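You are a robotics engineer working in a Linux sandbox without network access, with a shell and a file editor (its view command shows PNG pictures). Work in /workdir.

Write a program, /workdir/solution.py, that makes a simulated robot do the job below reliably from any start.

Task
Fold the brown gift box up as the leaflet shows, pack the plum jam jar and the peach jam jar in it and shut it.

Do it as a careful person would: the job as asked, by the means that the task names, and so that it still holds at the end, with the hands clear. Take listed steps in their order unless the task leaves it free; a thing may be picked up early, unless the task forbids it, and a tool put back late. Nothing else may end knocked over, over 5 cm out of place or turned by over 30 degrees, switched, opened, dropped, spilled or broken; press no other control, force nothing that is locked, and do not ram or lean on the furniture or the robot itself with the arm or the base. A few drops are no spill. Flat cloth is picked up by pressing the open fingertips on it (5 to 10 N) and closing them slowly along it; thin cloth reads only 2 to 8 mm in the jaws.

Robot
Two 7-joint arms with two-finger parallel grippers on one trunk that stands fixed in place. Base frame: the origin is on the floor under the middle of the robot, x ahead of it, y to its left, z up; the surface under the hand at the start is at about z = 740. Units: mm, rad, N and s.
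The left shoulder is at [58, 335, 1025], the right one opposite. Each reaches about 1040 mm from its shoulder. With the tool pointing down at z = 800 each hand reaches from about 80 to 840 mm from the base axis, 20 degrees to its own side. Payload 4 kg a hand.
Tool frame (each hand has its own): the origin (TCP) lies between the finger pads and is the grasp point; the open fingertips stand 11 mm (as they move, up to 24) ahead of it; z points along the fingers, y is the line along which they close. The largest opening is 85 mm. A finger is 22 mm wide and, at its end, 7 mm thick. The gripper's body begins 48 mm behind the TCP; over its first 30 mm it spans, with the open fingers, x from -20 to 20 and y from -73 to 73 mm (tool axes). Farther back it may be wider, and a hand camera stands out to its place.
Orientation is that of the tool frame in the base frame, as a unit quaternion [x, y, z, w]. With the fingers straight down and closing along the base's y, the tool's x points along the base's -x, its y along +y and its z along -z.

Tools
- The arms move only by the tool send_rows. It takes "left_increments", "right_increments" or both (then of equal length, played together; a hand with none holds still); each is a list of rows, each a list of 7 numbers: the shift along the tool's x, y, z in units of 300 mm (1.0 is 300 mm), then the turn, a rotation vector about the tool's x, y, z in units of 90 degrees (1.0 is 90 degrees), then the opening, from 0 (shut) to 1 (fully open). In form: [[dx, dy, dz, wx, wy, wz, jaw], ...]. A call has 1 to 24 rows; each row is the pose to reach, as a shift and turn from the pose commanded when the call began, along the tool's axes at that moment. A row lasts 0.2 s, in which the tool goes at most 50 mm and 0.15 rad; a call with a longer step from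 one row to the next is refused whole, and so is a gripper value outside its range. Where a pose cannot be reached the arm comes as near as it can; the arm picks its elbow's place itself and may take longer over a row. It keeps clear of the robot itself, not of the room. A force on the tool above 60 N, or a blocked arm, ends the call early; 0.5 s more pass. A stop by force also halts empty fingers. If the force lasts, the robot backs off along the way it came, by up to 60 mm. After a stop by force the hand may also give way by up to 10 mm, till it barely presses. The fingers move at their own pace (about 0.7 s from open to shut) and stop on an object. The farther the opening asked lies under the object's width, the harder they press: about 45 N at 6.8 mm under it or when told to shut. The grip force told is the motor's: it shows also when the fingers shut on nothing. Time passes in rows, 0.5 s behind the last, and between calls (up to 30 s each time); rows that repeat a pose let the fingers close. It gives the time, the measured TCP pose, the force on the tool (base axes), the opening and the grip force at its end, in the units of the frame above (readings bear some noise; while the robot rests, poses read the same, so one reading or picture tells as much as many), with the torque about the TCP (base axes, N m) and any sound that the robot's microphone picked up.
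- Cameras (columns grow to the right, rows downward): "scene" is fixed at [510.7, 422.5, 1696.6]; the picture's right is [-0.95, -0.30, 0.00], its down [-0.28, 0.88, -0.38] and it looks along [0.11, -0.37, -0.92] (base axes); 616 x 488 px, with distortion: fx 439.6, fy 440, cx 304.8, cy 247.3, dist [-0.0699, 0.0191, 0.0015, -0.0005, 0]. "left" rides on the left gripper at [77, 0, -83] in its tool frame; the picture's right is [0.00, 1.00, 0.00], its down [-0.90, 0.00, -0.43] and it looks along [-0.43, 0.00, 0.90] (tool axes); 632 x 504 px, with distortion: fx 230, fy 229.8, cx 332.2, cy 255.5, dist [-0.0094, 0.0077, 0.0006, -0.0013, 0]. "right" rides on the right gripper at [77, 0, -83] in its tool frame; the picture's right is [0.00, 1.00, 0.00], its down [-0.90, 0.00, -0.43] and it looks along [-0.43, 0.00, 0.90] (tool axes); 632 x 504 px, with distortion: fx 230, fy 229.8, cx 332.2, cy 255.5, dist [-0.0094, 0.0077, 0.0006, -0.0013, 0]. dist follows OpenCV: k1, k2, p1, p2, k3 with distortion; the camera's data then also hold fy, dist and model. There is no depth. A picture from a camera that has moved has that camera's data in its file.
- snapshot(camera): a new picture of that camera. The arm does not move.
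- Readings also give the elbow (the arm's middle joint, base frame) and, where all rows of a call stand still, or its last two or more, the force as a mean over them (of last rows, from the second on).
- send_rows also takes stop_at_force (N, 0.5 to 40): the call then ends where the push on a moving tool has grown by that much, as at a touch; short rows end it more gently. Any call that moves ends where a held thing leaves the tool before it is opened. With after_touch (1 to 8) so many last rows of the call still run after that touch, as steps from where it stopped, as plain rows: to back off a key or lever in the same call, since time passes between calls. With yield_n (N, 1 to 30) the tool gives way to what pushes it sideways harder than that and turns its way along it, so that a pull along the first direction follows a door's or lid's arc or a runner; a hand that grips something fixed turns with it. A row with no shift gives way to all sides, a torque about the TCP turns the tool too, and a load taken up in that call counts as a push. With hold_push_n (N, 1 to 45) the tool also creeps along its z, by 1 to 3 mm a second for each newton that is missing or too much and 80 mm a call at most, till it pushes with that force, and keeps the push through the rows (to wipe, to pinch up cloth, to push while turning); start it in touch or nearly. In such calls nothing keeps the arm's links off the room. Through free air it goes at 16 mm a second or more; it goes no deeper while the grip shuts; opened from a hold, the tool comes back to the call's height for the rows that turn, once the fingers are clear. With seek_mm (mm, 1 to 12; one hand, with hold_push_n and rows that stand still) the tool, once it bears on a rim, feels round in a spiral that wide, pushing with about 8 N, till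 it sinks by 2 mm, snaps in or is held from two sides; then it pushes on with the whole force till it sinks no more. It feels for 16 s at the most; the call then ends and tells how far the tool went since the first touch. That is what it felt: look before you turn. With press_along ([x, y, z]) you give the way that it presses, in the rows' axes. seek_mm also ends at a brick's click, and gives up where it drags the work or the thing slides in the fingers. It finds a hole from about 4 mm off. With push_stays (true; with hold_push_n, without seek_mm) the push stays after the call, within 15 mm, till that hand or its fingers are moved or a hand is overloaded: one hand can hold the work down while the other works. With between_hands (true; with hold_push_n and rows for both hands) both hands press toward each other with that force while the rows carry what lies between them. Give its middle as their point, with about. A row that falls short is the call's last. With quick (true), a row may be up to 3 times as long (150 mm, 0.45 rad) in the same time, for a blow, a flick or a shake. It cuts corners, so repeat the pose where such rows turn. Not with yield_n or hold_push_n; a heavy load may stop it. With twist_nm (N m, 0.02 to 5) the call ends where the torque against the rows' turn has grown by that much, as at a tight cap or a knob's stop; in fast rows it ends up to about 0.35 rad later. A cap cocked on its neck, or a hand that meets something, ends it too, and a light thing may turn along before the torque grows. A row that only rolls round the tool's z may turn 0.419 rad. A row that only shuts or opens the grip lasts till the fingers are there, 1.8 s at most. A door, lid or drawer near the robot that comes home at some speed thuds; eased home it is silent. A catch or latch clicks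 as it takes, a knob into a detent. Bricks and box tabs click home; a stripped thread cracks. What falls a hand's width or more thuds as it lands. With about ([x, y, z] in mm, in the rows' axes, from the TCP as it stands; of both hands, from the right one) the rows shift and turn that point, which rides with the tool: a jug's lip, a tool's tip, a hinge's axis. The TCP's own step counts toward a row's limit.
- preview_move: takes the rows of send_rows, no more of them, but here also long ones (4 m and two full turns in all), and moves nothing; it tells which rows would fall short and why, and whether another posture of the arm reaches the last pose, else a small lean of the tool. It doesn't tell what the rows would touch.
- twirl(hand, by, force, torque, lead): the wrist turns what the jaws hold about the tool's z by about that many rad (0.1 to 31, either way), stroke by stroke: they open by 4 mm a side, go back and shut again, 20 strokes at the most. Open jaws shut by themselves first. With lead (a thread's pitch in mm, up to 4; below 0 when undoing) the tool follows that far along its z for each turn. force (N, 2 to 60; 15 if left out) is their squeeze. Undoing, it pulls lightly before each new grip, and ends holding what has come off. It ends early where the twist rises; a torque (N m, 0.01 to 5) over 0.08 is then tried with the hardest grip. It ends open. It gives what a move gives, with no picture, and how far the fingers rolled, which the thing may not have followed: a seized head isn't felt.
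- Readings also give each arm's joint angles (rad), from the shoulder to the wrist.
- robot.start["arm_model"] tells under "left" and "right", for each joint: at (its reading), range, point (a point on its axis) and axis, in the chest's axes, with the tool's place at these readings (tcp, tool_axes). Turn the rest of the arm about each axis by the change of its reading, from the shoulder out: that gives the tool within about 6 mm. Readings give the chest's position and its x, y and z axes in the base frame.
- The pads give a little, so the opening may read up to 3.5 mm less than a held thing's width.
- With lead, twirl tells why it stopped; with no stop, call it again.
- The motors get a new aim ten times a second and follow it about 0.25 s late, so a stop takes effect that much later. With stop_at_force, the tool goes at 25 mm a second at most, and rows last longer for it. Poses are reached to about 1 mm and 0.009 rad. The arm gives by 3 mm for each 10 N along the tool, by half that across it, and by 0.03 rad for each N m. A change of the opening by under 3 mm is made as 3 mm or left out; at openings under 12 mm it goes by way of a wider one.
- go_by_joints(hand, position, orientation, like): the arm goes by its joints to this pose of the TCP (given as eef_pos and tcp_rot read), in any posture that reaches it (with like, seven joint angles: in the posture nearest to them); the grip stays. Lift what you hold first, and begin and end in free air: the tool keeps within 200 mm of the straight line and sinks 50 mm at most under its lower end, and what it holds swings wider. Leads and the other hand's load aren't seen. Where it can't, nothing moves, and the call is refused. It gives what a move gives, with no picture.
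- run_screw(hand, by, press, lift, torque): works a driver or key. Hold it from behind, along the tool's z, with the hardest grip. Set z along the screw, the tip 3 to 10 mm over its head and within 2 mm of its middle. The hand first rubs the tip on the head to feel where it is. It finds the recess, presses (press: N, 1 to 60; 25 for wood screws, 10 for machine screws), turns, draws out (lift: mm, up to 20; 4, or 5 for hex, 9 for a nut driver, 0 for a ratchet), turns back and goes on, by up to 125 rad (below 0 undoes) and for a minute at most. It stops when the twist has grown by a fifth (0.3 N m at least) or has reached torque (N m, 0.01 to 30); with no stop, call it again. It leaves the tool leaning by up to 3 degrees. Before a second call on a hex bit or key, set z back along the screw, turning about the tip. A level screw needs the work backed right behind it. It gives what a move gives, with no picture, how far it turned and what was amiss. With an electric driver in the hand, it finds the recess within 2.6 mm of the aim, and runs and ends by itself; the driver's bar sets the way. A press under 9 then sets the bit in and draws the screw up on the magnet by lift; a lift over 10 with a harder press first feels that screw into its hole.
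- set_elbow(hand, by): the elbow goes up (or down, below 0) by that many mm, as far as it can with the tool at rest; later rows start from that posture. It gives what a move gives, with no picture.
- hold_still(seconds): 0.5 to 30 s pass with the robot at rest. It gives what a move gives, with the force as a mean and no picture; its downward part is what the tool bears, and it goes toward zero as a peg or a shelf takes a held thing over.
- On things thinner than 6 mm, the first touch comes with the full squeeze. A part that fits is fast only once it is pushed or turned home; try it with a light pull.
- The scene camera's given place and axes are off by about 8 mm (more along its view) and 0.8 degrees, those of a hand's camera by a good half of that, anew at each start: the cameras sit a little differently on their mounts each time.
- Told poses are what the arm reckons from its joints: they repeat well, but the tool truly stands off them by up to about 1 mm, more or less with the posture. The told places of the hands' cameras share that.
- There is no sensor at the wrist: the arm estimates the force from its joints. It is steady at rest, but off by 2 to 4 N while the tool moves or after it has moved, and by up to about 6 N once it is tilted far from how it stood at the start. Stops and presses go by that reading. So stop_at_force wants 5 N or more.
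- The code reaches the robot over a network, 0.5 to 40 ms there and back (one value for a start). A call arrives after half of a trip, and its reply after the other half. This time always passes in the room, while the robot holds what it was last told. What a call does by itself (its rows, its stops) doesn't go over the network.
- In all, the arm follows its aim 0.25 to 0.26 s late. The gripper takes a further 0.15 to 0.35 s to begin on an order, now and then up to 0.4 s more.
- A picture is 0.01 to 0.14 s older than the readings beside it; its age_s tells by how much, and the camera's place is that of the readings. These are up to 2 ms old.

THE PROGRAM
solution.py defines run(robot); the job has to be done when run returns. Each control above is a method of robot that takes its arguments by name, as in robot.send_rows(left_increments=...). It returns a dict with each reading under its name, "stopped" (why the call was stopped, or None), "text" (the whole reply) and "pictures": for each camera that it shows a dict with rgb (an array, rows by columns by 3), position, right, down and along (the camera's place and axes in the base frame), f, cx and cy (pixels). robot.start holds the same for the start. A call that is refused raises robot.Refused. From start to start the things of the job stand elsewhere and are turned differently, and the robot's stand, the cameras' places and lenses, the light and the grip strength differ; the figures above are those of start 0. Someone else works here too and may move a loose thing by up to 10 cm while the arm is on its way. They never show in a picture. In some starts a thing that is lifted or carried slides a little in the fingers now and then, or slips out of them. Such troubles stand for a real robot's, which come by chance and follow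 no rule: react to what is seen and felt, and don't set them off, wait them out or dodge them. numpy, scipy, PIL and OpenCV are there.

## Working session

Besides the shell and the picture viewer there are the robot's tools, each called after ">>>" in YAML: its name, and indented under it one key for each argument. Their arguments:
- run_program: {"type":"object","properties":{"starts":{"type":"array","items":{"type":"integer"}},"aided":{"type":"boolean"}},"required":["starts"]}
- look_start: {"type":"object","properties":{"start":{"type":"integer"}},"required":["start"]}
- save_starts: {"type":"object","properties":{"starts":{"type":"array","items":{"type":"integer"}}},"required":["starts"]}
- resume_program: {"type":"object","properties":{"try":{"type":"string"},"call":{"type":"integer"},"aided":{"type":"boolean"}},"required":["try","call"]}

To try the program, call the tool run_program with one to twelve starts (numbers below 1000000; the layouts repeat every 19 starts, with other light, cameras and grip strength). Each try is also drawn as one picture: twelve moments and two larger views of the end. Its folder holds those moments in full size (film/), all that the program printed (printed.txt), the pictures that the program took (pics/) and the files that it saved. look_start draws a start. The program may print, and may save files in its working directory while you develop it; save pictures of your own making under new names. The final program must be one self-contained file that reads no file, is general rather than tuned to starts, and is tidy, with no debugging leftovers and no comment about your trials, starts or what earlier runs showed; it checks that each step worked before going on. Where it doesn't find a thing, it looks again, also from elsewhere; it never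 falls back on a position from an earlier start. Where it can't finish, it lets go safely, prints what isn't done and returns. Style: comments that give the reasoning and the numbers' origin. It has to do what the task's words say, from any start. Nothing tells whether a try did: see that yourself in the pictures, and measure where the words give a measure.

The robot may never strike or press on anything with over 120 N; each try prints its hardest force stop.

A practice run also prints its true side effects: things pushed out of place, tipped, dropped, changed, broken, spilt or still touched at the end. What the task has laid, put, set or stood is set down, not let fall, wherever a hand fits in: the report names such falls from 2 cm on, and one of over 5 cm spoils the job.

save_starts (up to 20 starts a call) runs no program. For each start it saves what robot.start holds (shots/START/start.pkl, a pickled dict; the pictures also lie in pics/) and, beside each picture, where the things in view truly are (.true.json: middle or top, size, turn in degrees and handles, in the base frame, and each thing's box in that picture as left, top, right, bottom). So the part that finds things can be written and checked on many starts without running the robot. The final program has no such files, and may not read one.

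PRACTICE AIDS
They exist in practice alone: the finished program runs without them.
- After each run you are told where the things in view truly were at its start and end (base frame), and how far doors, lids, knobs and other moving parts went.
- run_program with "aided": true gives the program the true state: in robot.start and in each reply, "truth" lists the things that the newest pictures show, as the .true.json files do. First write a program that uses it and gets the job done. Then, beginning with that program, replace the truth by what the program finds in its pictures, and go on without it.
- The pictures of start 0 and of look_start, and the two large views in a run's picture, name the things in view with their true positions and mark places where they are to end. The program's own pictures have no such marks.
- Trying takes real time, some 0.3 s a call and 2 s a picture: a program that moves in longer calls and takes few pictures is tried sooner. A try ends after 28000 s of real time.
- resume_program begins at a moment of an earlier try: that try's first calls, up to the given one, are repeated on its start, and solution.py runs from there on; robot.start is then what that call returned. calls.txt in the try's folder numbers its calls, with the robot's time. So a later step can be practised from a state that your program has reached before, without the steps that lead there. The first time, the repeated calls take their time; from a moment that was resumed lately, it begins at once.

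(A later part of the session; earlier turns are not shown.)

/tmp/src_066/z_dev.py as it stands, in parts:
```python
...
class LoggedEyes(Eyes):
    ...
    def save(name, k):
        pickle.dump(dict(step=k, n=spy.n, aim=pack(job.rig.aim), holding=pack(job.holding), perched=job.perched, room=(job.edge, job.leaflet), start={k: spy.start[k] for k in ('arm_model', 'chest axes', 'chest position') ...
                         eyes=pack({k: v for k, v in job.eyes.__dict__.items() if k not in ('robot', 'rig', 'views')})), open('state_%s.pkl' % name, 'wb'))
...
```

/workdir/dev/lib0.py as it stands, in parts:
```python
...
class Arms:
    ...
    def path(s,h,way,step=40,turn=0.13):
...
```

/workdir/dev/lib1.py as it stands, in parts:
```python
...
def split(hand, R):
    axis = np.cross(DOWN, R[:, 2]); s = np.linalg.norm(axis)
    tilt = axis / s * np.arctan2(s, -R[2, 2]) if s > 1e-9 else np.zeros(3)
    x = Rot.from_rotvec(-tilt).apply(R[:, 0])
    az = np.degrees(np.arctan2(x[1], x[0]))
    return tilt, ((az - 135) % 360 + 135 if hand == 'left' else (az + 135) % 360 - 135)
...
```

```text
truly, at the end (base frame, mm): brown gift box right wall top middle [524.0, 136.0, 805.0], turned to 82.4 degrees (shut 90.0, open 0.0); brown gift box left wall top middle [524.0, 316.0, 805.0], turned to 83.2 degrees (shut 90.0, open 0.0); brown gift box right outer wall middle [524.0, 133.0, 773.0], turned to 89.6 degrees (shut 90.0, open 0.0); brown gift box left outer wall middle [524.0, 320.0, 773.0], turned to 89.6 degrees (shut 90.0, open 0.0); brown gift box right lid wing middle [525.0, 144.0, 779.0], turned to 89.1 degrees (shut 90.0, open 0.0); brown gift box right inner wall middle [524.0, 140.0, 774.0], turned to 96.9 degrees (shut 90.0, open 0.0); brown gift box left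 lid wing middle [525.0, 308.0, 779.0], turned to 89.1 degrees (shut 90.0, open 0.0); brown gift box left inner wall middle [524.0, 313.0, 774.0], turned to 96.1 degrees (shut 90.0, open 0.0); brown gift box lid middle [524.0, 226.0, 802.0], turned to 91.2 degrees (shut 90.0, open 0.0); brown gift box front wall middle [470.0, 226.0, 773.0], turned to 89.2 degrees (shut 90.0, open 0.0); brown gift box tuck flap middle [473.0, 226.0, 772.0], turned to 88.4 degrees (shut 90.0, open 0.0); brown gift box back wall middle [577.0, 226.0, 773.0], turned to 91.2 degrees (shut 90.0, open 0.0)
truly, parts that move: brown gift box left outer wall turns from 90 (shut) to 0 (open) degrees: -0 at the start, -0 to 90.4 on the way, 89.6 at the end; brown gift box left back ear turns from 90 (shut) to 0 (open) degrees: 0 at the start, -37.3 to 147.8 on the way, 89.5 at the end; brown gift box left wall top turns from 90 (shut) to 0 (open) degrees: 0 at the start, -0.2 to 99.2 on the way, 83.2 at the end; brown gift box left inner wall turns from 90 (shut) to 0 (open) degrees: 0 at the start, 0 to 109.4 on the way, 96.1 at the end; brown gift box left front ear turns from 90 (shut) to 0 (open) degrees: -0 at the start, -2.8 to 150.7 on the way, 89.5 at the end; brown gift box back wall turns from 90 (shut) to 0 (open) degrees: -0 at the start, -0 to 149.9 on the way, 91.2 at the end; brown gift box left lid wing turns from 90 (shut) to 0 (open) degrees: 0 at the start, 0 to 147 on the way, 89.1 at the end; brown gift box front wall turns from 90 (shut) to 0 (open) degrees: 0 at the start, 0 to 135.9 on the way, 89.2 at the end
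The jars are packed and the box is shut.

start 206: the program ran to its end; ended at 650 s after 267 calls; force stops 0; side effects: none; picture: runs/074_start206/film.png
truly, at the start (base frame, mm): brown gift box middle [502.0, 161.0, 741.0], turned -128.0 degrees; plum jam jar middle [475.0, -194.0, 763.0], turned -75.0 degrees; brown gift box inside top [505.0, 158.0, 743.0], turned -128.0 degrees; peach jam jar middle [595.0, -191.0, 763.0], turned -113.0 degrees; brown gift box right lid wing middle [572.0, -26.0, 741.0], turned to 0.0 degrees (shut 90.0, open 0.0); brown gift box front wall middle [434.0, 213.0, 741.0], turned to 0.0 degrees (shut 90.0, open 0.0); brown gift box right back ear middle [499.0, 19.0, 741.0], turned to 0.0 degrees (shut 90.0, open 0.0); brown gift box left front ear middle [504.0, 302.0, 741.0], turned to -0.0 degrees (shut 90.0, open 0.0); brown gift box left outer wall middle [578.0, 260.0, 741.0], turned to -0.0 degrees (shut 90.0, open 0.0); brown gift box left wall top middle [599.0, 287.0, 741.0], turned to 0.0 degrees (shut 90.0, open 0.0); brown gift box right inner wall middle [383.0, 7.0, 741.0], turned to 0.0 degrees (shut 90.0, open 0.0); brown gift box back wall middle [570.0, 109.0, 741.0], turned to -0.0 degrees (shut 90.0, open 0.0); brown gift box right wall top middle [404.0, 34.0, 741.0], turned to 0.0 degrees (shut 90.0, open 0.0); brown gift box left back ear middle [638.0, 200.0, 741.0], turned to 0.0 degrees (shut 90.0, open 0.0); brown gift box left inner wall middle [620.0, 315.0, 741.0], turned to 0.0 degrees (shut 90.0, open 0.0); brown gift box right front ear middle [366.0, 122.0, 741.0], turned to -0.0 degrees (shut 90.0, open 0.0)
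truly, at the end (base frame, mm): brown gift box right wall top middle [496.0, 135.0, 805.0], turned to 82.3 degrees (shut 90.0, open 0.0); brown gift box left wall top middle [495.0, 316.0, 805.0], turned to 81.9 degrees (shut 90.0, open 0.0); brown gift box right outer wall middle [496.0, 132.0, 773.0], turned to 89.6 degrees (shut 90.0, open 0.0); brown gift box left outer wall middle [495.0, 319.0, 773.0], turned to 89.6 degrees (shut 90.0, open 0.0); brown gift box right lid wing middle [497.0, 143.0, 779.0], turned to 89.9 degrees (shut 90.0, open 0.0); brown gift box right inner wall middle [496.0, 139.0, 774.0], turned to 97.0 degrees (shut 90.0, open 0.0); brown gift box left lid wing middle [496.0, 308.0, 779.0], turned to 89.1 degrees (shut 90.0, open 0.0); brown gift box left inner wall middle [495.0, 312.0, 774.0], turned to 97.4 degrees (shut 90.0, open 0.0); brown gift box lid middle [496.0, 225.0, 803.0], turned to 90.8 degrees (shut 90.0, open 0.0); brown gift box tuck flap middle [444.0, 225.0, 773.0], turned to 88.8 degrees (shut 90.0, open 0.0); brown gift box front wall middle [441.0, 225.0, 773.0], turned to 89.2 degrees (shut 90.0, open 0.0); brown gift box back wall middle [549.0, 226.0, 773.0], turned to 91.2 degrees (shut 90.0, open 0.0); gift box leaflet middle [923.0, 30.0, 873.0], turned -96.0 degrees
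truly, parts that move: brown gift box right lid wing turns from 90 (shut) to 0 (open) degrees: 0 at the start, -0.2 to 152.9 on the way, 89.9 at the end; brown gift box front wall turns from 90 (shut) to 0 (open) degrees: 0 at the start, 0 to 136.8 on the way, 89.2 at the end; brown gift box right back ear turns from 90 (shut) to 0 (open) degrees: 0 at the start, -16.7 to 152.7 on the way, 89.5 at the end; brown gift box left front ear turns from 90 (shut) to 0 (open) degrees: -0 at the start, -4.2 to 149.1 on the way, 89.5 at the end; brown gift box left outer wall turns from 90 (shut) to 0 (open) degrees: -0 at the start, -0 to 90.3 on the way, 89.6 at the end; brown gift box left wall top turns from 90 (shut) to 0 (open) degrees: 0 at the start, 0 to 99.2 on the way, 81.9 at the end; brown gift box right inner wall turns from 90 (shut) to 0 (open) degrees: 0 at the start, -0.2 to 109.6 on the way, 97 at the end; brown gift box back wall turns from 90 (shut) to 0 (open) degrees: -0 at the start, -0 to 149.7 on the way, 91.2 at the end
The jars are packed and the box is shut.

start 207: the program ran to its end; ended at 644 s after 256 calls; force stops 0; side effects: none; picture: runs/074_start207/film.png
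truly, at the start (base frame, mm): brown gift box middle [518.0, 139.0, 741.0], turned -60.0 degrees; plum jam jar middle [510.0, -91.0, 763.0], turned -80.0 degrees; brown gift box inside top [522.0, 141.0, 743.0], turned -60.0 degrees; peach jam jar middle [569.0, -162.0, 763.0], turned -95.0 degrees; brown gift box right front ear middle [502.0, -2.0, 741.0], turned to -0.0 degrees (shut 90.0, open 0.0); brown gift box right inner wall middle [615.0, -29.0, 741.0], turned to 0.0 degrees (shut 90.0, open 0.0); brown gift box right wall top middle [598.0, 1.0, 741.0], turned to 0.0 degrees (shut 90.0, open 0.0); brown gift box left front ear middle [389.0, 196.0, 741.0], turned to -0.0 degrees (shut 90.0, open 0.0); brown gift box right outer wall middle [581.0, 31.0, 741.0], turned to -0.0 degrees (shut 90.0, open 0.0); brown gift box front wall middle [445.0, 96.0, 741.0], turned to 0.0 degrees (shut 90.0, open 0.0); brown gift box left outer wall middle [456.0, 247.0, 741.0], turned to -0.0 degrees (shut 90.0, open 0.0); brown gift box left wall top middle [439.0, 277.0, 741.0], turned to 0.0 degrees (shut 90.0, open 0.0); brown gift box left inner wall middle [422.0, 307.0, 741.0], turned to 0.0 degrees (shut 90.0, open 0.0); brown gift box left back ear middle [535.0, 280.0, 741.0], turned to 0.0 degrees (shut 90.0, open 0.0); brown gift box back wall middle [593.0, 182.0, 741.0], turned to -0.0 degrees (shut 90.0, open 0.0); brown gift box right back ear middle [648.0, 82.0, 741.0], turned to 0.0 degrees (shut 90.0, open 0.0)
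truly, at the end (base frame, mm): brown gift box left wall top middle [493.0, 317.0, 805.0], turned to 82.9 degrees (shut 90.0, open 0.0); brown gift box right wall top middle [492.0, 136.0, 805.0], turned to 82.8 degrees (shut 90.0, open 0.0); brown gift box left outer wall middle [493.0, 320.0, 773.0], turned to 89.6 degrees (shut 90.0, open 0.0); brown gift box left lid wing middle [494.0, 309.0, 779.0], turned to 89.1 degrees (shut 90.0, open 0.0); brown gift box left inner wall middle [493.0, 313.0, 774.0], turned to 96.4 degrees (shut 90.0, open 0.0); brown gift box right outer wall middle [492.0, 133.0, 773.0], turned to 89.6 degrees (shut 90.0, open 0.0); brown gift box right inner wall middle [492.0, 140.0, 774.0], turned to 96.5 degrees (shut 90.0, open 0.0); brown gift box right lid wing middle [493.0, 145.0, 779.0], turned to 90.7 degrees (shut 90.0, open 0.0); brown gift box lid middle [492.0, 227.0, 802.0], turned to 91.2 degrees (shut 90.0, open 0.0); brown gift box tuck flap middle [441.0, 227.0, 772.0], turned to 88.4 degrees (shut 90.0, open 0.0); brown gift box front wall middle [438.0, 227.0, 773.0], turned to 89.2 degrees (shut 90.0, open 0.0); brown gift box back wall middle [545.0, 226.0, 773.0], turned to 91.2 degrees (shut 90.0, open 0.0)
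truly, parts that move: brown gift box right front ear turns from 90 (shut) to 0 (open) degrees: -0 at the start, -3.5 to 143.1 on the way, 89.5 at the end; brown gift box right inner wall turns from 90 (shut) to 0 (open) degrees: 0 at the start, -0.2 to 109.5 on the way, 96.5 at the end; brown gift box right wall top turns from 90 (shut) to 0 (open) degrees: 0 at the start, 0 to 99.2 on the way, 82.8 at the end; brown gift box left front ear turns from 90 (shut) to 0 (open) degrees: -0 at the start, -3.5 to 155.7 on the way, 89.5 at the end; brown gift box right outer wall turns from 90 (shut) to 0 (open) degrees: -0 at the start, -0 to 90.2 on the way, 89.6 at the end; brown gift box front wall turns from 90 (shut) to 0 (open) degrees: 0 at the start, 0 to 136.4 on the way, 89.2 at the end; brown gift box left outer wall turns from 90 (shut) to 0 (open) degrees: -0 at the start, -0 to 90.4 on the way, 89.6 at the end; brown gift box left wall top turns from 90 (shut) to 0 (open) degrees: 0 at the start, 0 to 99.2 on the way, 82.9 at the end
The jars are packed and the box is shut.

start 208: the program ran to its end; ended at 642 s after 259 calls; force stops 0; side effects: none; picture: runs/074_start208/film.png
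truly, at the start (base frame, mm): brown gift box middle [558.0, 70.0, 742.0], turned -88.0 degrees; plum jam jar middle [505.0, -254.0, 763.0], turned -83.0 degrees; brown gift box inside top [562.0, 70.0, 743.0], turned -88.0 degrees; peach jam jar middle [590.0, -243.0, 763.0], turned -87.0 degrees; brown gift box left outer wall middle [553.0, 195.0, 742.0], turned to -0.0 degrees (shut 90.0, open 0.0); brown gift box left front ear middle [469.0, 180.0, 742.0], turned to -0.0 degrees (shut 90.0, open 0.0); brown gift box front wall middle [473.0, 67.0, 742.0], turned to -0.0 degrees (shut 90.0, open 0.0); brown gift box left wall top middle [551.0, 230.0, 742.0], turned to -0.0 degrees (shut 90.0, open 0.0); brown gift box left back ear middle [637.0, 187.0, 742.0], turned to 0.0 degrees (shut 90.0, open 0.0); brown gift box back wall middle [644.0, 74.0, 742.0], turned to -0.0 degrees (shut 90.0, open 0.0); brown gift box left inner wall middle [550.0, 264.0, 742.0], turned to 0.0 degrees (shut 90.0, open 0.0); brown gift box right front ear middle [479.0, -47.0, 742.0], turned to -0.0 degrees (shut 90.0, open 0.0); brown gift box right outer wall middle [563.0, -55.0, 742.0], turned to -0.0 degrees (shut 90.0, open 0.0); brown gift box left lid wing middle [723.0, 182.0, 742.0], turned to 0.0 degrees (shut 90.0, open 0.0); brown gift box right back ear middle [647.0, -40.0, 742.0], turned to -0.0 degrees (shut 90.0, open 0.0); brown gift box lid middle [727.0, 77.0, 742.0], turned to 0.0 degrees (shut 90.0, open 0.0)
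truly, at the end (base frame, mm): brown gift box left wall top middle [494.0, 315.0, 805.0], turned to 81.5 degrees (shut 90.0, open 0.0); brown gift box right wall top middle [496.0, 134.0, 805.0], turned to 80.9 degrees (shut 90.0, open 0.0); brown gift box left outer wall middle [494.0, 318.0, 773.0], turned to 89.6 degrees (shut 90.0, open 0.0); brown gift box right outer wall middle [496.0, 131.0, 773.0], turned to 89.6 degrees (shut 90.0, open 0.0); brown gift box left lid wing middle [495.0, 307.0, 779.0], turned to 89.1 degrees (shut 90.0, open 0.0); brown gift box left inner wall middle [494.0, 311.0, 775.0], turned to 97.8 degrees (shut 90.0, open 0.0); brown gift box right inner wall middle [496.0, 138.0, 775.0], turned to 98.4 degrees (shut 90.0, open 0.0); brown gift box right lid wing middle [497.0, 143.0, 779.0], turned to 91.0 degrees (shut 90.0, open 0.0); brown gift box lid middle [495.0, 225.0, 802.0], turned to 91.0 degrees (shut 90.0, open 0.0); brown gift box tuck flap middle [443.0, 224.0, 772.0], turned to 88.6 degrees (shut 90.0, open 0.0); brown gift box front wall middle [440.0, 224.0, 773.0], turned to 89.2 degrees (shut 90.0, open 0.0); brown gift box back wall middle [548.0, 225.0, 773.0], turned to 91.2 degrees (shut 90.0, open 0.0)
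truly, parts that move: brown gift box left outer wall turns from 90 (shut) to 0 (open) degrees: -0 at the start, -0 to 90.4 on the way, 89.6 at the end; brown gift box left front ear turns from 90 (shut) to 0 (open) degrees: -0 at the start, -4.2 to 149.3 on the way, 89.5 at the end; brown gift box front wall turns from 90 (shut) to 0 (open) degrees: -0 at the start, -0 to 136.8 on the way, 89.2 at the end; brown gift box left wall top turns from 90 (shut) to 0 (open) degrees: -0 at the start, -0 to 99.2 on the way, 81.5 at the end; brown gift box left back ear turns from 90 (shut) to 0 (open) degrees: 0 at the start, -38 to 152.4 on the way, 89.5 at the end; brown gift box back wall turns from 90 (shut) to 0 (open) degrees: -0 at the start, -0 to 150.6 on the way, 91.2 at the end; brown gift box left inner wall turns from 90 (shut) to 0 (open) degrees: 0 at the start, 0 to 109.5 on the way, 97.8 at the end; brown gift box right front ear turns from 90 (shut) to 0 (open) degrees: -0 at the start, -4.2 to 144.9 on the way, 89.5 at the end
The jars are packed and the box is shut.

start 209: the program ran to its end; ended at 654 s after 259 calls; force stops 0; side effects: none; picture: runs/074_start209/film.png
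truly, at the start (base frame, mm): brown gift box middle [523.0, 163.0, 741.0], turned -51.0 degrees; plum jam jar middle [575.0, -193.0, 763.0], turned -53.0 degrees; brown gift box inside top [526.0, 166.0, 743.0], turned -51.0 degrees; peach jam jar middle [650.0, -180.0, 763.0], turned -90.0 degrees; brown gift box back wall middle [590.0, 216.0, 741.0], turned to -0.0 degrees (shut 90.0, open 0.0); brown gift box left outer wall middle [445.0, 261.0, 741.0], turned to -0.0 degrees (shut 90.0, open 0.0); brown gift box front wall middle [457.0, 110.0, 741.0], turned to 0.0 degrees (shut 90.0, open 0.0); brown gift box left back ear middle [518.0, 304.0, 741.0], turned to 0.0 degrees (shut 90.0, open 0.0); brown gift box left front ear middle [387.0, 200.0, 741.0], turned to -0.0 degrees (shut 90.0, open 0.0); brown gift box left wall top middle [424.0, 288.0, 741.0], turned to 0.0 degrees (shut 90.0, open 0.0); brown gift box right outer wall middle [601.0, 65.0, 741.0], turned to -0.0 degrees (shut 90.0, open 0.0); brown gift box left inner wall middle [402.0, 315.0, 741.0], turned to 0.0 degrees (shut 90.0, open 0.0); brown gift box right back ear middle [660.0, 126.0, 741.0], turned to 0.0 degrees (shut 90.0, open 0.0); brown gift box lid middle [656.0, 269.0, 741.0], turned to -0.0 degrees (shut 90.0, open 0.0); brown gift box right front ear middle [528.0, 22.0, 741.0], turned to -0.0 degrees (shut 90.0, open 0.0); brown gift box left lid wing middle [591.0, 351.0, 741.0], turned to 0.0 degrees (shut 90.0, open 0.0)
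truly, at the end (base frame, mm): brown gift box right wall top middle [527.0, 137.0, 805.0], turned to 82.7 degrees (shut 90.0, open 0.0); brown gift box left wall top middle [523.0, 317.0, 805.0], turned to 82.1 degrees (shut 90.0, open 0.0); brown gift box right outer wall middle [528.0, 133.0, 773.0], turned to 89.6 degrees (shut 90.0, open 0.0); brown gift box left outer wall middle [523.0, 320.0, 773.0], turned to 89.6 degrees (shut 90.0, open 0.0); brown gift box right inner wall middle [527.0, 141.0, 774.0], turned to 96.6 degrees (shut 90.0, open 0.0); brown gift box right lid wing middle [528.0, 145.0, 779.0], turned to 91.1 degrees (shut 90.0, open 0.0); brown gift box left lid wing middle [524.0, 309.0, 779.0], turned to 89.1 degrees (shut 90.0, open 0.0); brown gift box left inner wall middle [523.0, 313.0, 774.0], turned to 97.2 degrees (shut 90.0, open 0.0); brown gift box lid middle [525.0, 227.0, 802.0], turned to 91.2 degrees (shut 90.0, open 0.0); brown gift box tuck flap middle [474.0, 226.0, 772.0], turned to 88.4 degrees (shut 90.0, open 0.0); brown gift box front wall middle [471.0, 225.0, 773.0], turned to 89.2 degrees (shut 90.0, open 0.0); brown gift box back wall middle [578.0, 228.0, 773.0], turned to 91.2 degrees (shut 90.0, open 0.0); gift box leaflet middle [930.0, 125.0, 873.0], turned -108.0 degrees
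truly, parts that move: brown gift box back wall turns from 90 (shut) to 0 (open) degrees: -0 at the start, -0 to 149.4 on the way, 91.2 at the end; brown gift box left outer wall turns from 90 (shut) to 0 (open) degrees: -0 at the start, -0 to 90.3 on the way, 89.6 at the end; brown gift box front wall turns from 90 (shut) to 0 (open) degrees: 0 at the start, 0 to 137.2 on the way, 89.2 at the end; brown gift box left back ear turns from 90 (shut) to 0 (open) degrees: 0 at the start, -36.1 to 148.6 on the way, 89.5 at the end; brown gift box left front ear turns from 90 (shut) to 0 (open) degrees: -0 at the start, -4.9 to 149.5 on the way, 89.5 at the end; brown gift box left wall top turns from 90 (shut) to 0 (open) degrees: 0 at the start, 0 to 99.2 on the way, 82.1 at the end; brown gift box right outer wall turns from 90 (shut) to 0 (open) degrees: -0 at the start, -0 to 90.3 on the way, 89.6 at the end; brown gift box left inner wall turns from 90 (shut) to 0 (open) degrees: 0 at the start, 0 to 109.3 on the way, 97.2 at the end
The jars are packed and the box is shut.

start 213: the program ran to its end; ended at 654 s after 264 calls; force stops 0; side effects: none; picture: runs/074_start213/film.png
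truly, at the start (base frame, mm): brown gift box middle [482.0, 148.0, 741.0], turned -10.0 degrees; plum jam jar middle [473.0, -42.0, 763.0], turned -63.0 degrees; brown gift box inside top [483.0, 152.0, 743.0], turned -10.0 degrees; peach jam jar middle [550.0, -80.0, 763.0], turned -90.0 degrees; brown gift box left lid wing middle [410.0, 334.0, 741.0], turned to 0.0 degrees (shut 90.0, open 0.0); brown gift box lid middle [513.0, 315.0, 741.0], turned to -0.0 degrees (shut 90.0, open 0.0); brown gift box left back ear middle [386.0, 251.0, 741.0], turned to 0.0 degrees (shut 90.0, open 0.0); brown gift box back wall middle [498.0, 232.0, 741.0], turned to -0.0 degrees (shut 90.0, open 0.0); brown gift box right front ear middle [579.0, 45.0, 741.0], turned to -0.0 degrees (shut 90.0, open 0.0); brown gift box tuck flap middle [528.0, 394.0, 741.0], turned to -0.0 degrees (shut 90.0, open 0.0); brown gift box front wall middle [467.0, 64.0, 741.0], turned to 0.0 degrees (shut 90.0, open 0.0); brown gift box left outer wall middle [360.0, 171.0, 741.0], turned to -0.0 degrees (shut 90.0, open 0.0); brown gift box right lid wing middle [617.0, 296.0, 741.0], turned to 0.0 degrees (shut 90.0, open 0.0); brown gift box left wall top middle [325.0, 177.0, 741.0], turned to -0.0 degrees (shut 90.0, open 0.0); brown gift box right back ear middle [610.0, 210.0, 741.0], turned to 0.0 degrees (shut 90.0, open 0.0); brown gift box left inner wall middle [292.0, 183.0, 741.0], turned to -0.0 degrees (shut 90.0, open 0.0)
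truly, at the end (base frame, mm): brown gift box left wall top middle [492.0, 319.0, 805.0], turned to 82.7 degrees (shut 90.0, open 0.0); brown gift box right wall top middle [493.0, 139.0, 805.0], turned to 81.6 degrees (shut 90.0, open 0.0); brown gift box left outer wall middle [492.0, 322.0, 773.0], turned to 89.6 degrees (shut 90.0, open 0.0); brown gift box left lid wing middle [493.0, 311.0, 779.0], turned to 89.1 degrees (shut 90.0, open 0.0); brown gift box right outer wall middle [493.0, 135.0, 773.0], turned to 89.6 degrees (shut 90.0, open 0.0); brown gift box left inner wall middle [492.0, 315.0, 774.0], turned to 96.6 degrees (shut 90.0, open 0.0); brown gift box right lid wing middle [494.0, 146.0, 779.0], turned to 89.1 degrees (shut 90.0, open 0.0); brown gift box right inner wall middle [493.0, 142.0, 775.0], turned to 97.7 degrees (shut 90.0, open 0.0); brown gift box lid middle [493.0, 229.0, 802.0], turned to 91.3 degrees (shut 90.0, open 0.0); brown gift box front wall middle [438.0, 228.0, 773.0], turned to 89.2 degrees (shut 90.0, open 0.0); brown gift box tuck flap middle [441.0, 228.0, 772.0], turned to 88.3 degrees (shut 90.0, open 0.0); brown gift box back wall middle [546.0, 229.0, 773.0], turned to 91.2 degrees (shut 90.0, open 0.0); gift box leaflet middle [856.0, 309.0, 873.0], turned -87.0 degrees
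truly, parts that move: brown gift box left lid wing turns from 90 (shut) to 0 (open) degrees: 0 at the start, 0 to 148 on the way, 89.1 at the end; brown gift box lid turns from 90 (shut) to 0 (open) degrees: -0 at the start, -1 to 91.3 on the way, 91.3 at the end; brown gift box left back ear turns from 90 (shut) to 0 (open) degrees: 0 at the start, -38 to 146.2 on the way, 89.5 at the end; brown gift box back wall turns from 90 (shut) to 0 (open) degrees: -0 at the start, -0 to 150.4 on the way, 91.2 at the end; brown gift box right front ear turns from 90 (shut) to 0 (open) degrees: -0 at the start, -1.9 to 147.5 on the way, 89.5 at the end; brown gift box tuck flap turns from 90 (shut) to 0 (open) degrees: -0 at the start, -0 to 142.1 on the way, 88.3 at the end; brown gift box front wall turns from 90 (shut) to 0 (open) degrees: 0 at the start, 0 to 135.4 on the way, 89.2 at the end; brown gift box left outer wall turns from 90 (shut) to 0 (open) degrees: -0 at the start, -0 to 90.3 on the way, 89.6 at the end
The jars are packed and the box is shut.

start 214: the program ran to its end; ended at 638 s after 253 calls; force stops 0; side effects: none; picture: runs/074_start214/film.png
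truly, at the start (base frame, mm): brown gift box middle [602.0, 122.0, 741.0], turned -127.0 degrees; plum jam jar middle [573.0, -239.0, 763.0], turned -90.0 degrees; brown gift box inside top [605.0, 120.0, 743.0], turned -127.0 degrees; peach jam jar middle [646.0, -245.0, 763.0], turned -87.0 degrees; brown gift box front wall middle [534.0, 174.0, 741.0], turned to 0.0 degrees (shut 90.0, open 0.0); brown gift box right front ear middle [467.0, 82.0, 741.0], turned to -0.0 degrees (shut 90.0, open 0.0); brown gift box left front ear middle [603.0, 264.0, 741.0], turned to -0.0 degrees (shut 90.0, open 0.0); brown gift box right outer wall middle [527.0, 23.0, 741.0], turned to -0.0 degrees (shut 90.0, open 0.0); brown gift box left outer wall middle [677.0, 222.0, 741.0], turned to -0.0 degrees (shut 90.0, open 0.0); brown gift box right wall top middle [506.0, -5.0, 741.0], turned to 0.0 degrees (shut 90.0, open 0.0); brown gift box back wall middle [671.0, 71.0, 741.0], turned to -0.0 degrees (shut 90.0, open 0.0); brown gift box left wall top middle [698.0, 250.0, 741.0], turned to 0.0 degrees (shut 90.0, open 0.0); brown gift box right inner wall middle [485.0, -33.0, 741.0], turned to 0.0 degrees (shut 90.0, open 0.0); brown gift box right back ear middle [601.0, -19.0, 741.0], turned to 0.0 degrees (shut 90.0, open 0.0); brown gift box left inner wall middle [719.0, 278.0, 741.0], turned to 0.0 degrees (shut 90.0, open 0.0); brown gift box left back ear middle [738.0, 163.0, 741.0], turned to 0.0 degrees (shut 90.0, open 0.0)
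truly, at the end (base frame, mm): brown gift box left wall top middle [530.0, 315.0, 805.0], turned to 82.2 degrees (shut 90.0, open 0.0); brown gift box right wall top middle [526.0, 135.0, 805.0], turned to 80.9 degrees (shut 90.0, open 0.0); brown gift box left outer wall middle [530.0, 318.0, 773.0], turned to 89.6 degrees (shut 90.0, open 0.0); brown gift box right outer wall middle [526.0, 131.0, 773.0], turned to 89.6 degrees (shut 90.0, open 0.0); brown gift box left lid wing middle [530.0, 307.0, 779.0], turned to 89.1 degrees (shut 90.0, open 0.0); brown gift box right lid wing middle [527.0, 143.0, 779.0], turned to 89.1 degrees (shut 90.0, open 0.0); brown gift box left inner wall middle [529.0, 311.0, 774.0], turned to 97.1 degrees (shut 90.0, open 0.0); brown gift box right inner wall middle [526.0, 139.0, 775.0], turned to 98.3 degrees (shut 90.0, open 0.0); brown gift box lid middle [528.0, 225.0, 802.0], turned to 91.2 degrees (shut 90.0, open 0.0); brown gift box front wall middle [473.0, 226.0, 773.0], turned to 89.2 degrees (shut 90.0, open 0.0); brown gift box tuck flap middle [476.0, 226.0, 772.0], turned to 88.4 degrees (shut 90.0, open 0.0); brown gift box back wall middle [581.0, 224.0, 773.0], turned to 91.2 degrees (shut 90.0, open 0.0)
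truly, parts that move: brown gift box front wall turns from 90 (shut) to 0 (open) degrees: 0 at the start, 0 to 135.4 on the way, 89.2 at the end; brown gift box right front ear turns from 90 (shut) to 0 (open) degrees: -0 at the start, -1.9 to 146.9 on the way, 89.5 at the end; brown gift box left front ear turns from 90 (shut) to 0 (open) degrees: -0 at the start, -1.9 to 151.8 on the way, 89.5 at the end; brown gift box right outer wall turns from 90 (shut) to 0 (open) degrees: -0 at the start, -0 to 90 on the way, 89.6 at the end; brown gift box left outer wall turns from 90 (shut) to 0 (open) degrees: -0 at the start, -0 to 90.4 on the way, 89.6 at the end; brown gift box right wall top turns from 90 (shut) to 0 (open) degrees: 0 at the start, 0 to 98.8 on the way, 80.9 at the end; brown gift box back wall turns from 90 (shut) to 0 (open) degrees: -0 at the start, -0 to 150.2 on the way, 91.2 at the end; brown gift box left wall top turns from 90 (shut) to 0 (open) degrees: 0 at the start, 0 to 99.3 on the way, 82.2 at the end
The jars are packed and the box is shut.
```

```bash
cd /workdir; md5sum solution.py /tmp/final_074.py; ls runs | grep '^074'; ls runs/074_start200 runs/074_start200/pics runs/074_start200/film; cat runs/074_start200/printed.txt
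```

```text
7b95481c7de97324fb8f7536ae6199a4  solution.py
7b95481c7de97324fb8f7536ae6199a4  /tmp/final_074.py
074_start200
074_start201
074_start202
074_start203
074_start204
074_start205
074_start206
074_start207
074_start208
074_start209
074_start213
074_start214
runs/074_start200:
calls.txt
film
film.png
pics
printed.txt
solution.py

runs/074_start200/film:
00_0s.png
01_44s.png
02_74s.png
03_104s.png
04_136s.png
05_174s.png
06_236s.png
07_295s.png
08_369s.png
09_466s.png
10_580s.png
11_685s.png

runs/074_start200/pics:
000_left.json
000_left.png
000_right.json
000_right.png
000_scene.json
000_scene.png
009_left.json
009_left.png
010_right.json
010_right.png
015_left.json
015_left.png
016_right.json
016_right.png
019_left.json
019_left.png
020_right.json
020_right.png
025_left.json
025_left.png
026_right.json
026_right.png
033_left.json
033_left.png
034_right.json
034_right.png
045_left.json
045_left.png
046_right.json
046_right.png
048_left.json
048_left.png
049_right.json
049_right.png
060_left.json
060_left.png
061_right.json
061_right.png
063_right.json
063_right.png
075_left.json
075_left.png
076_right.json
076_right.png
078_right.json
078_right.png
084_right.json
084_right.png
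093_right.json
093_right.png
102_right.json
102_right.png
114_right.json
114_right.png
125_left.json
125_left.png
134_left.json
134_left.png
142_left.json
142_left.png
156_left.json
156_left.png
164_right.json
164_right.png
175_right.json
175_right.png
183_right.json
183_right.png
196_right.json
196_right.png
204_right.json
204_right.png
207_left.json
207_left.png
208_right.json
208_right.png
214_right.json
214_right.png
217_right.json
217_right.png
222_left.json
222_left.png
227_left.json
227_left.png
228_right.json
228_right.png
231_right.json
231_right.png
233_right.json
233_right.png
238_left.json
238_left.png
244_left.json
244_left.png
245_right.json
245_right.png
250_left.json
250_left.png
254_left.json
254_left.png
264_left.json
264_left.png
272_left.json
272_left.png
274_left.json
274_left.png
275_right.json
275_right.png
277_right.json
277_right.png
281_right.json
281_right.png
289_right.json
289_right.png
292_left.json
292_left.png
293_right.json
293_right.png
295_left.json
295_left.png
300_left.json
300_left.png
302_left.json
302_left.png
303_right.json
303_right.png
305_left.json
305_left.png
317_left.json
317_left.png
318_right.json
318_right.png
The jars are packed and the box is shut.
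```

```bash
cd /workdir; cat runs/074_start200/calls.txt | sed -n '195,330p' | cut -c1-110
```

```text
195 499.2 s snapshot
196 500.2 s send_rows
197 503.3 s send_rows
198 505.2 s send_rows
199 507.9 s send_rows
200 507.9 s snapshot
201 510.3 s send_rows
202 514.9 s send_rows
203 516.8 s send_rows
204 522.7 s send_rows
205 522.7 s snapshot
206 522.8 s snapshot
207 524.9 s go_by_joints
208 526.5 s go_by_joints
209 528.0 s go_by_joints
210 529.5 s send_rows
211 529.5 s snapshot
212 532.5 s send_rows
213 534.2 s send_rows
214 535.1 s send_rows
215 535.1 s snapshot
216 538.6 s send_rows
217 540.0 s go_by_joints
218 541.4 s go_by_joints
219 546.3 s send_rows
220 549.8 s send_rows
221 556.3 s hold_still
222 558.7 s send_rows
223 564.5 s send_rows
224 564.5 s snapshot
225 566.5 s send_rows
226 570.1 s send_rows
227 573.4 s send_rows
228 580.0 s hold_still
229 581.9 s send_rows
230 585.6 s send_rows
231 585.6 s snapshot
232 590.4 s send_rows
233 590.4 s snapshot
234 590.5 s snapshot
235 597.6 s send_rows
236 597.7 s snapshot
237 600.6 s send_rows
238 602.1 s send_rows
239 603.1 s send_rows
240 603.1 s snapshot
241 604.9 s send_rows
242 607.8 s send_rows
243 611.2 s send_rows
244 617.7 s hold_still
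245 619.6 s send_rows
246 623.1 s send_rows
247 623.1 s snapshot
248 630.6 s send_rows
249 631.5 s send_rows
250 631.5 s snapshot
251 631.5 s snapshot
252 638.3 s send_rows
253 638.3 s snapshot
254 641.3 s send_rows
255 643.0 s send_rows
256 643.9 s send_rows
257 643.9 s snapshot
258 650.6 s send_rows
259 650.6 s snapshot
260 650.6 s snapshot
261 656.1 s send_rows
262 656.1 s snapshot
263 659.1 s send_rows
264 660.0 s send_rows
265 662.8 s send_rows
266 665.8 s send_rows
267 671.0 s send_rows
268 676.4 s send_rows
269 677.3 s send_rows
270 679.8 s hold_still
271 681.5 s send_rows
272 685.4 s send_rows
273 685.4 s snapshot
274 685.4 s snapshot
```

View /workdir/runs/074_start200/film.png

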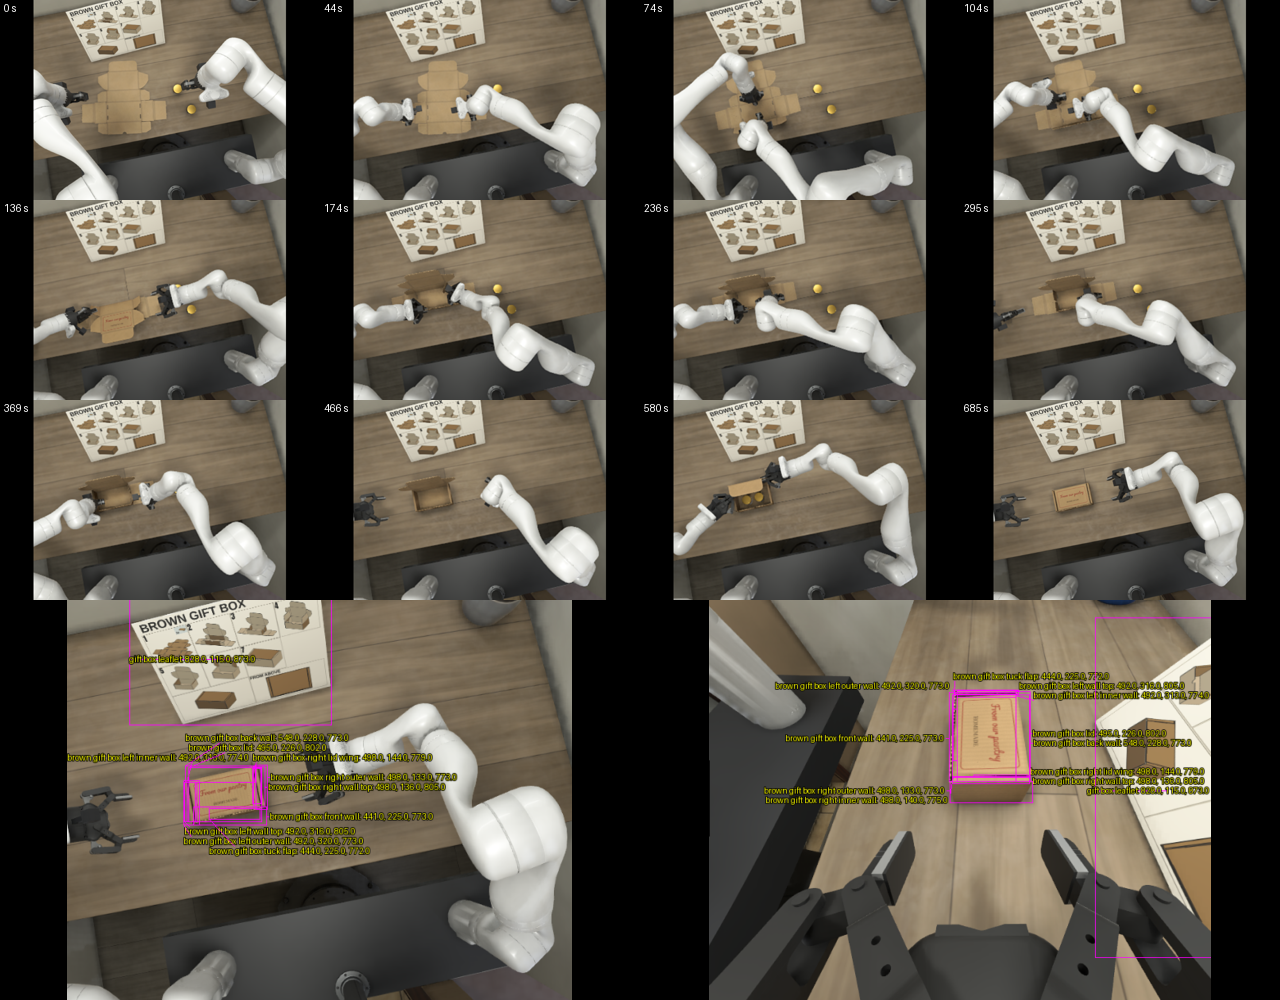

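```bash
cd /workdir; cat > dev/mont.py <<'EOF'
import sys,glob,os
from PIL import Image, ImageDraw
run=sys.argv[1]
ds=sorted(glob.glob(f'runs/{run}_start*'))
W,H=316,252
cols=4
rows=(len(ds)+1)//2
im=Image.new('RGB',(W*cols,H*rows))
for i,d in enumerate(ds):
    pics=sorted(glob.glob(d+'/pics/*.png'))
    # pair of left/right pictures taken together: pick the one following the packing
    nums=[(int(os.path.basename(p)[:3]),os.path.basename(p)[4:-4],p) for p in pics]
    pairs=[(a,b) for a,b in zip(nums,nums[1:]) if b[0]==a[0]+1 and a[1]=='left' and b[1]=='right']
    a=pairs[-4][1][2]
    f=sorted(glob.glob(d+'/film/*.png'))[-1]
    for j,p in enumerate((a,f)):
        t=Image.open(p).convert('RGB').resize((W,H),Image.LANCZOS)
        ImageDraw.Draw(t).text((3,3),d.split('_')[-1]+' '+os.path.basename(p),fill=(255,255,0))
        im.paste(t,(((i%2)*2+j)*W,(i//2)*H))
im.save(f'/tmp/mont_{run}.png')
EOF
python3 dev/mont.py 074
```

```text
(no output)
```

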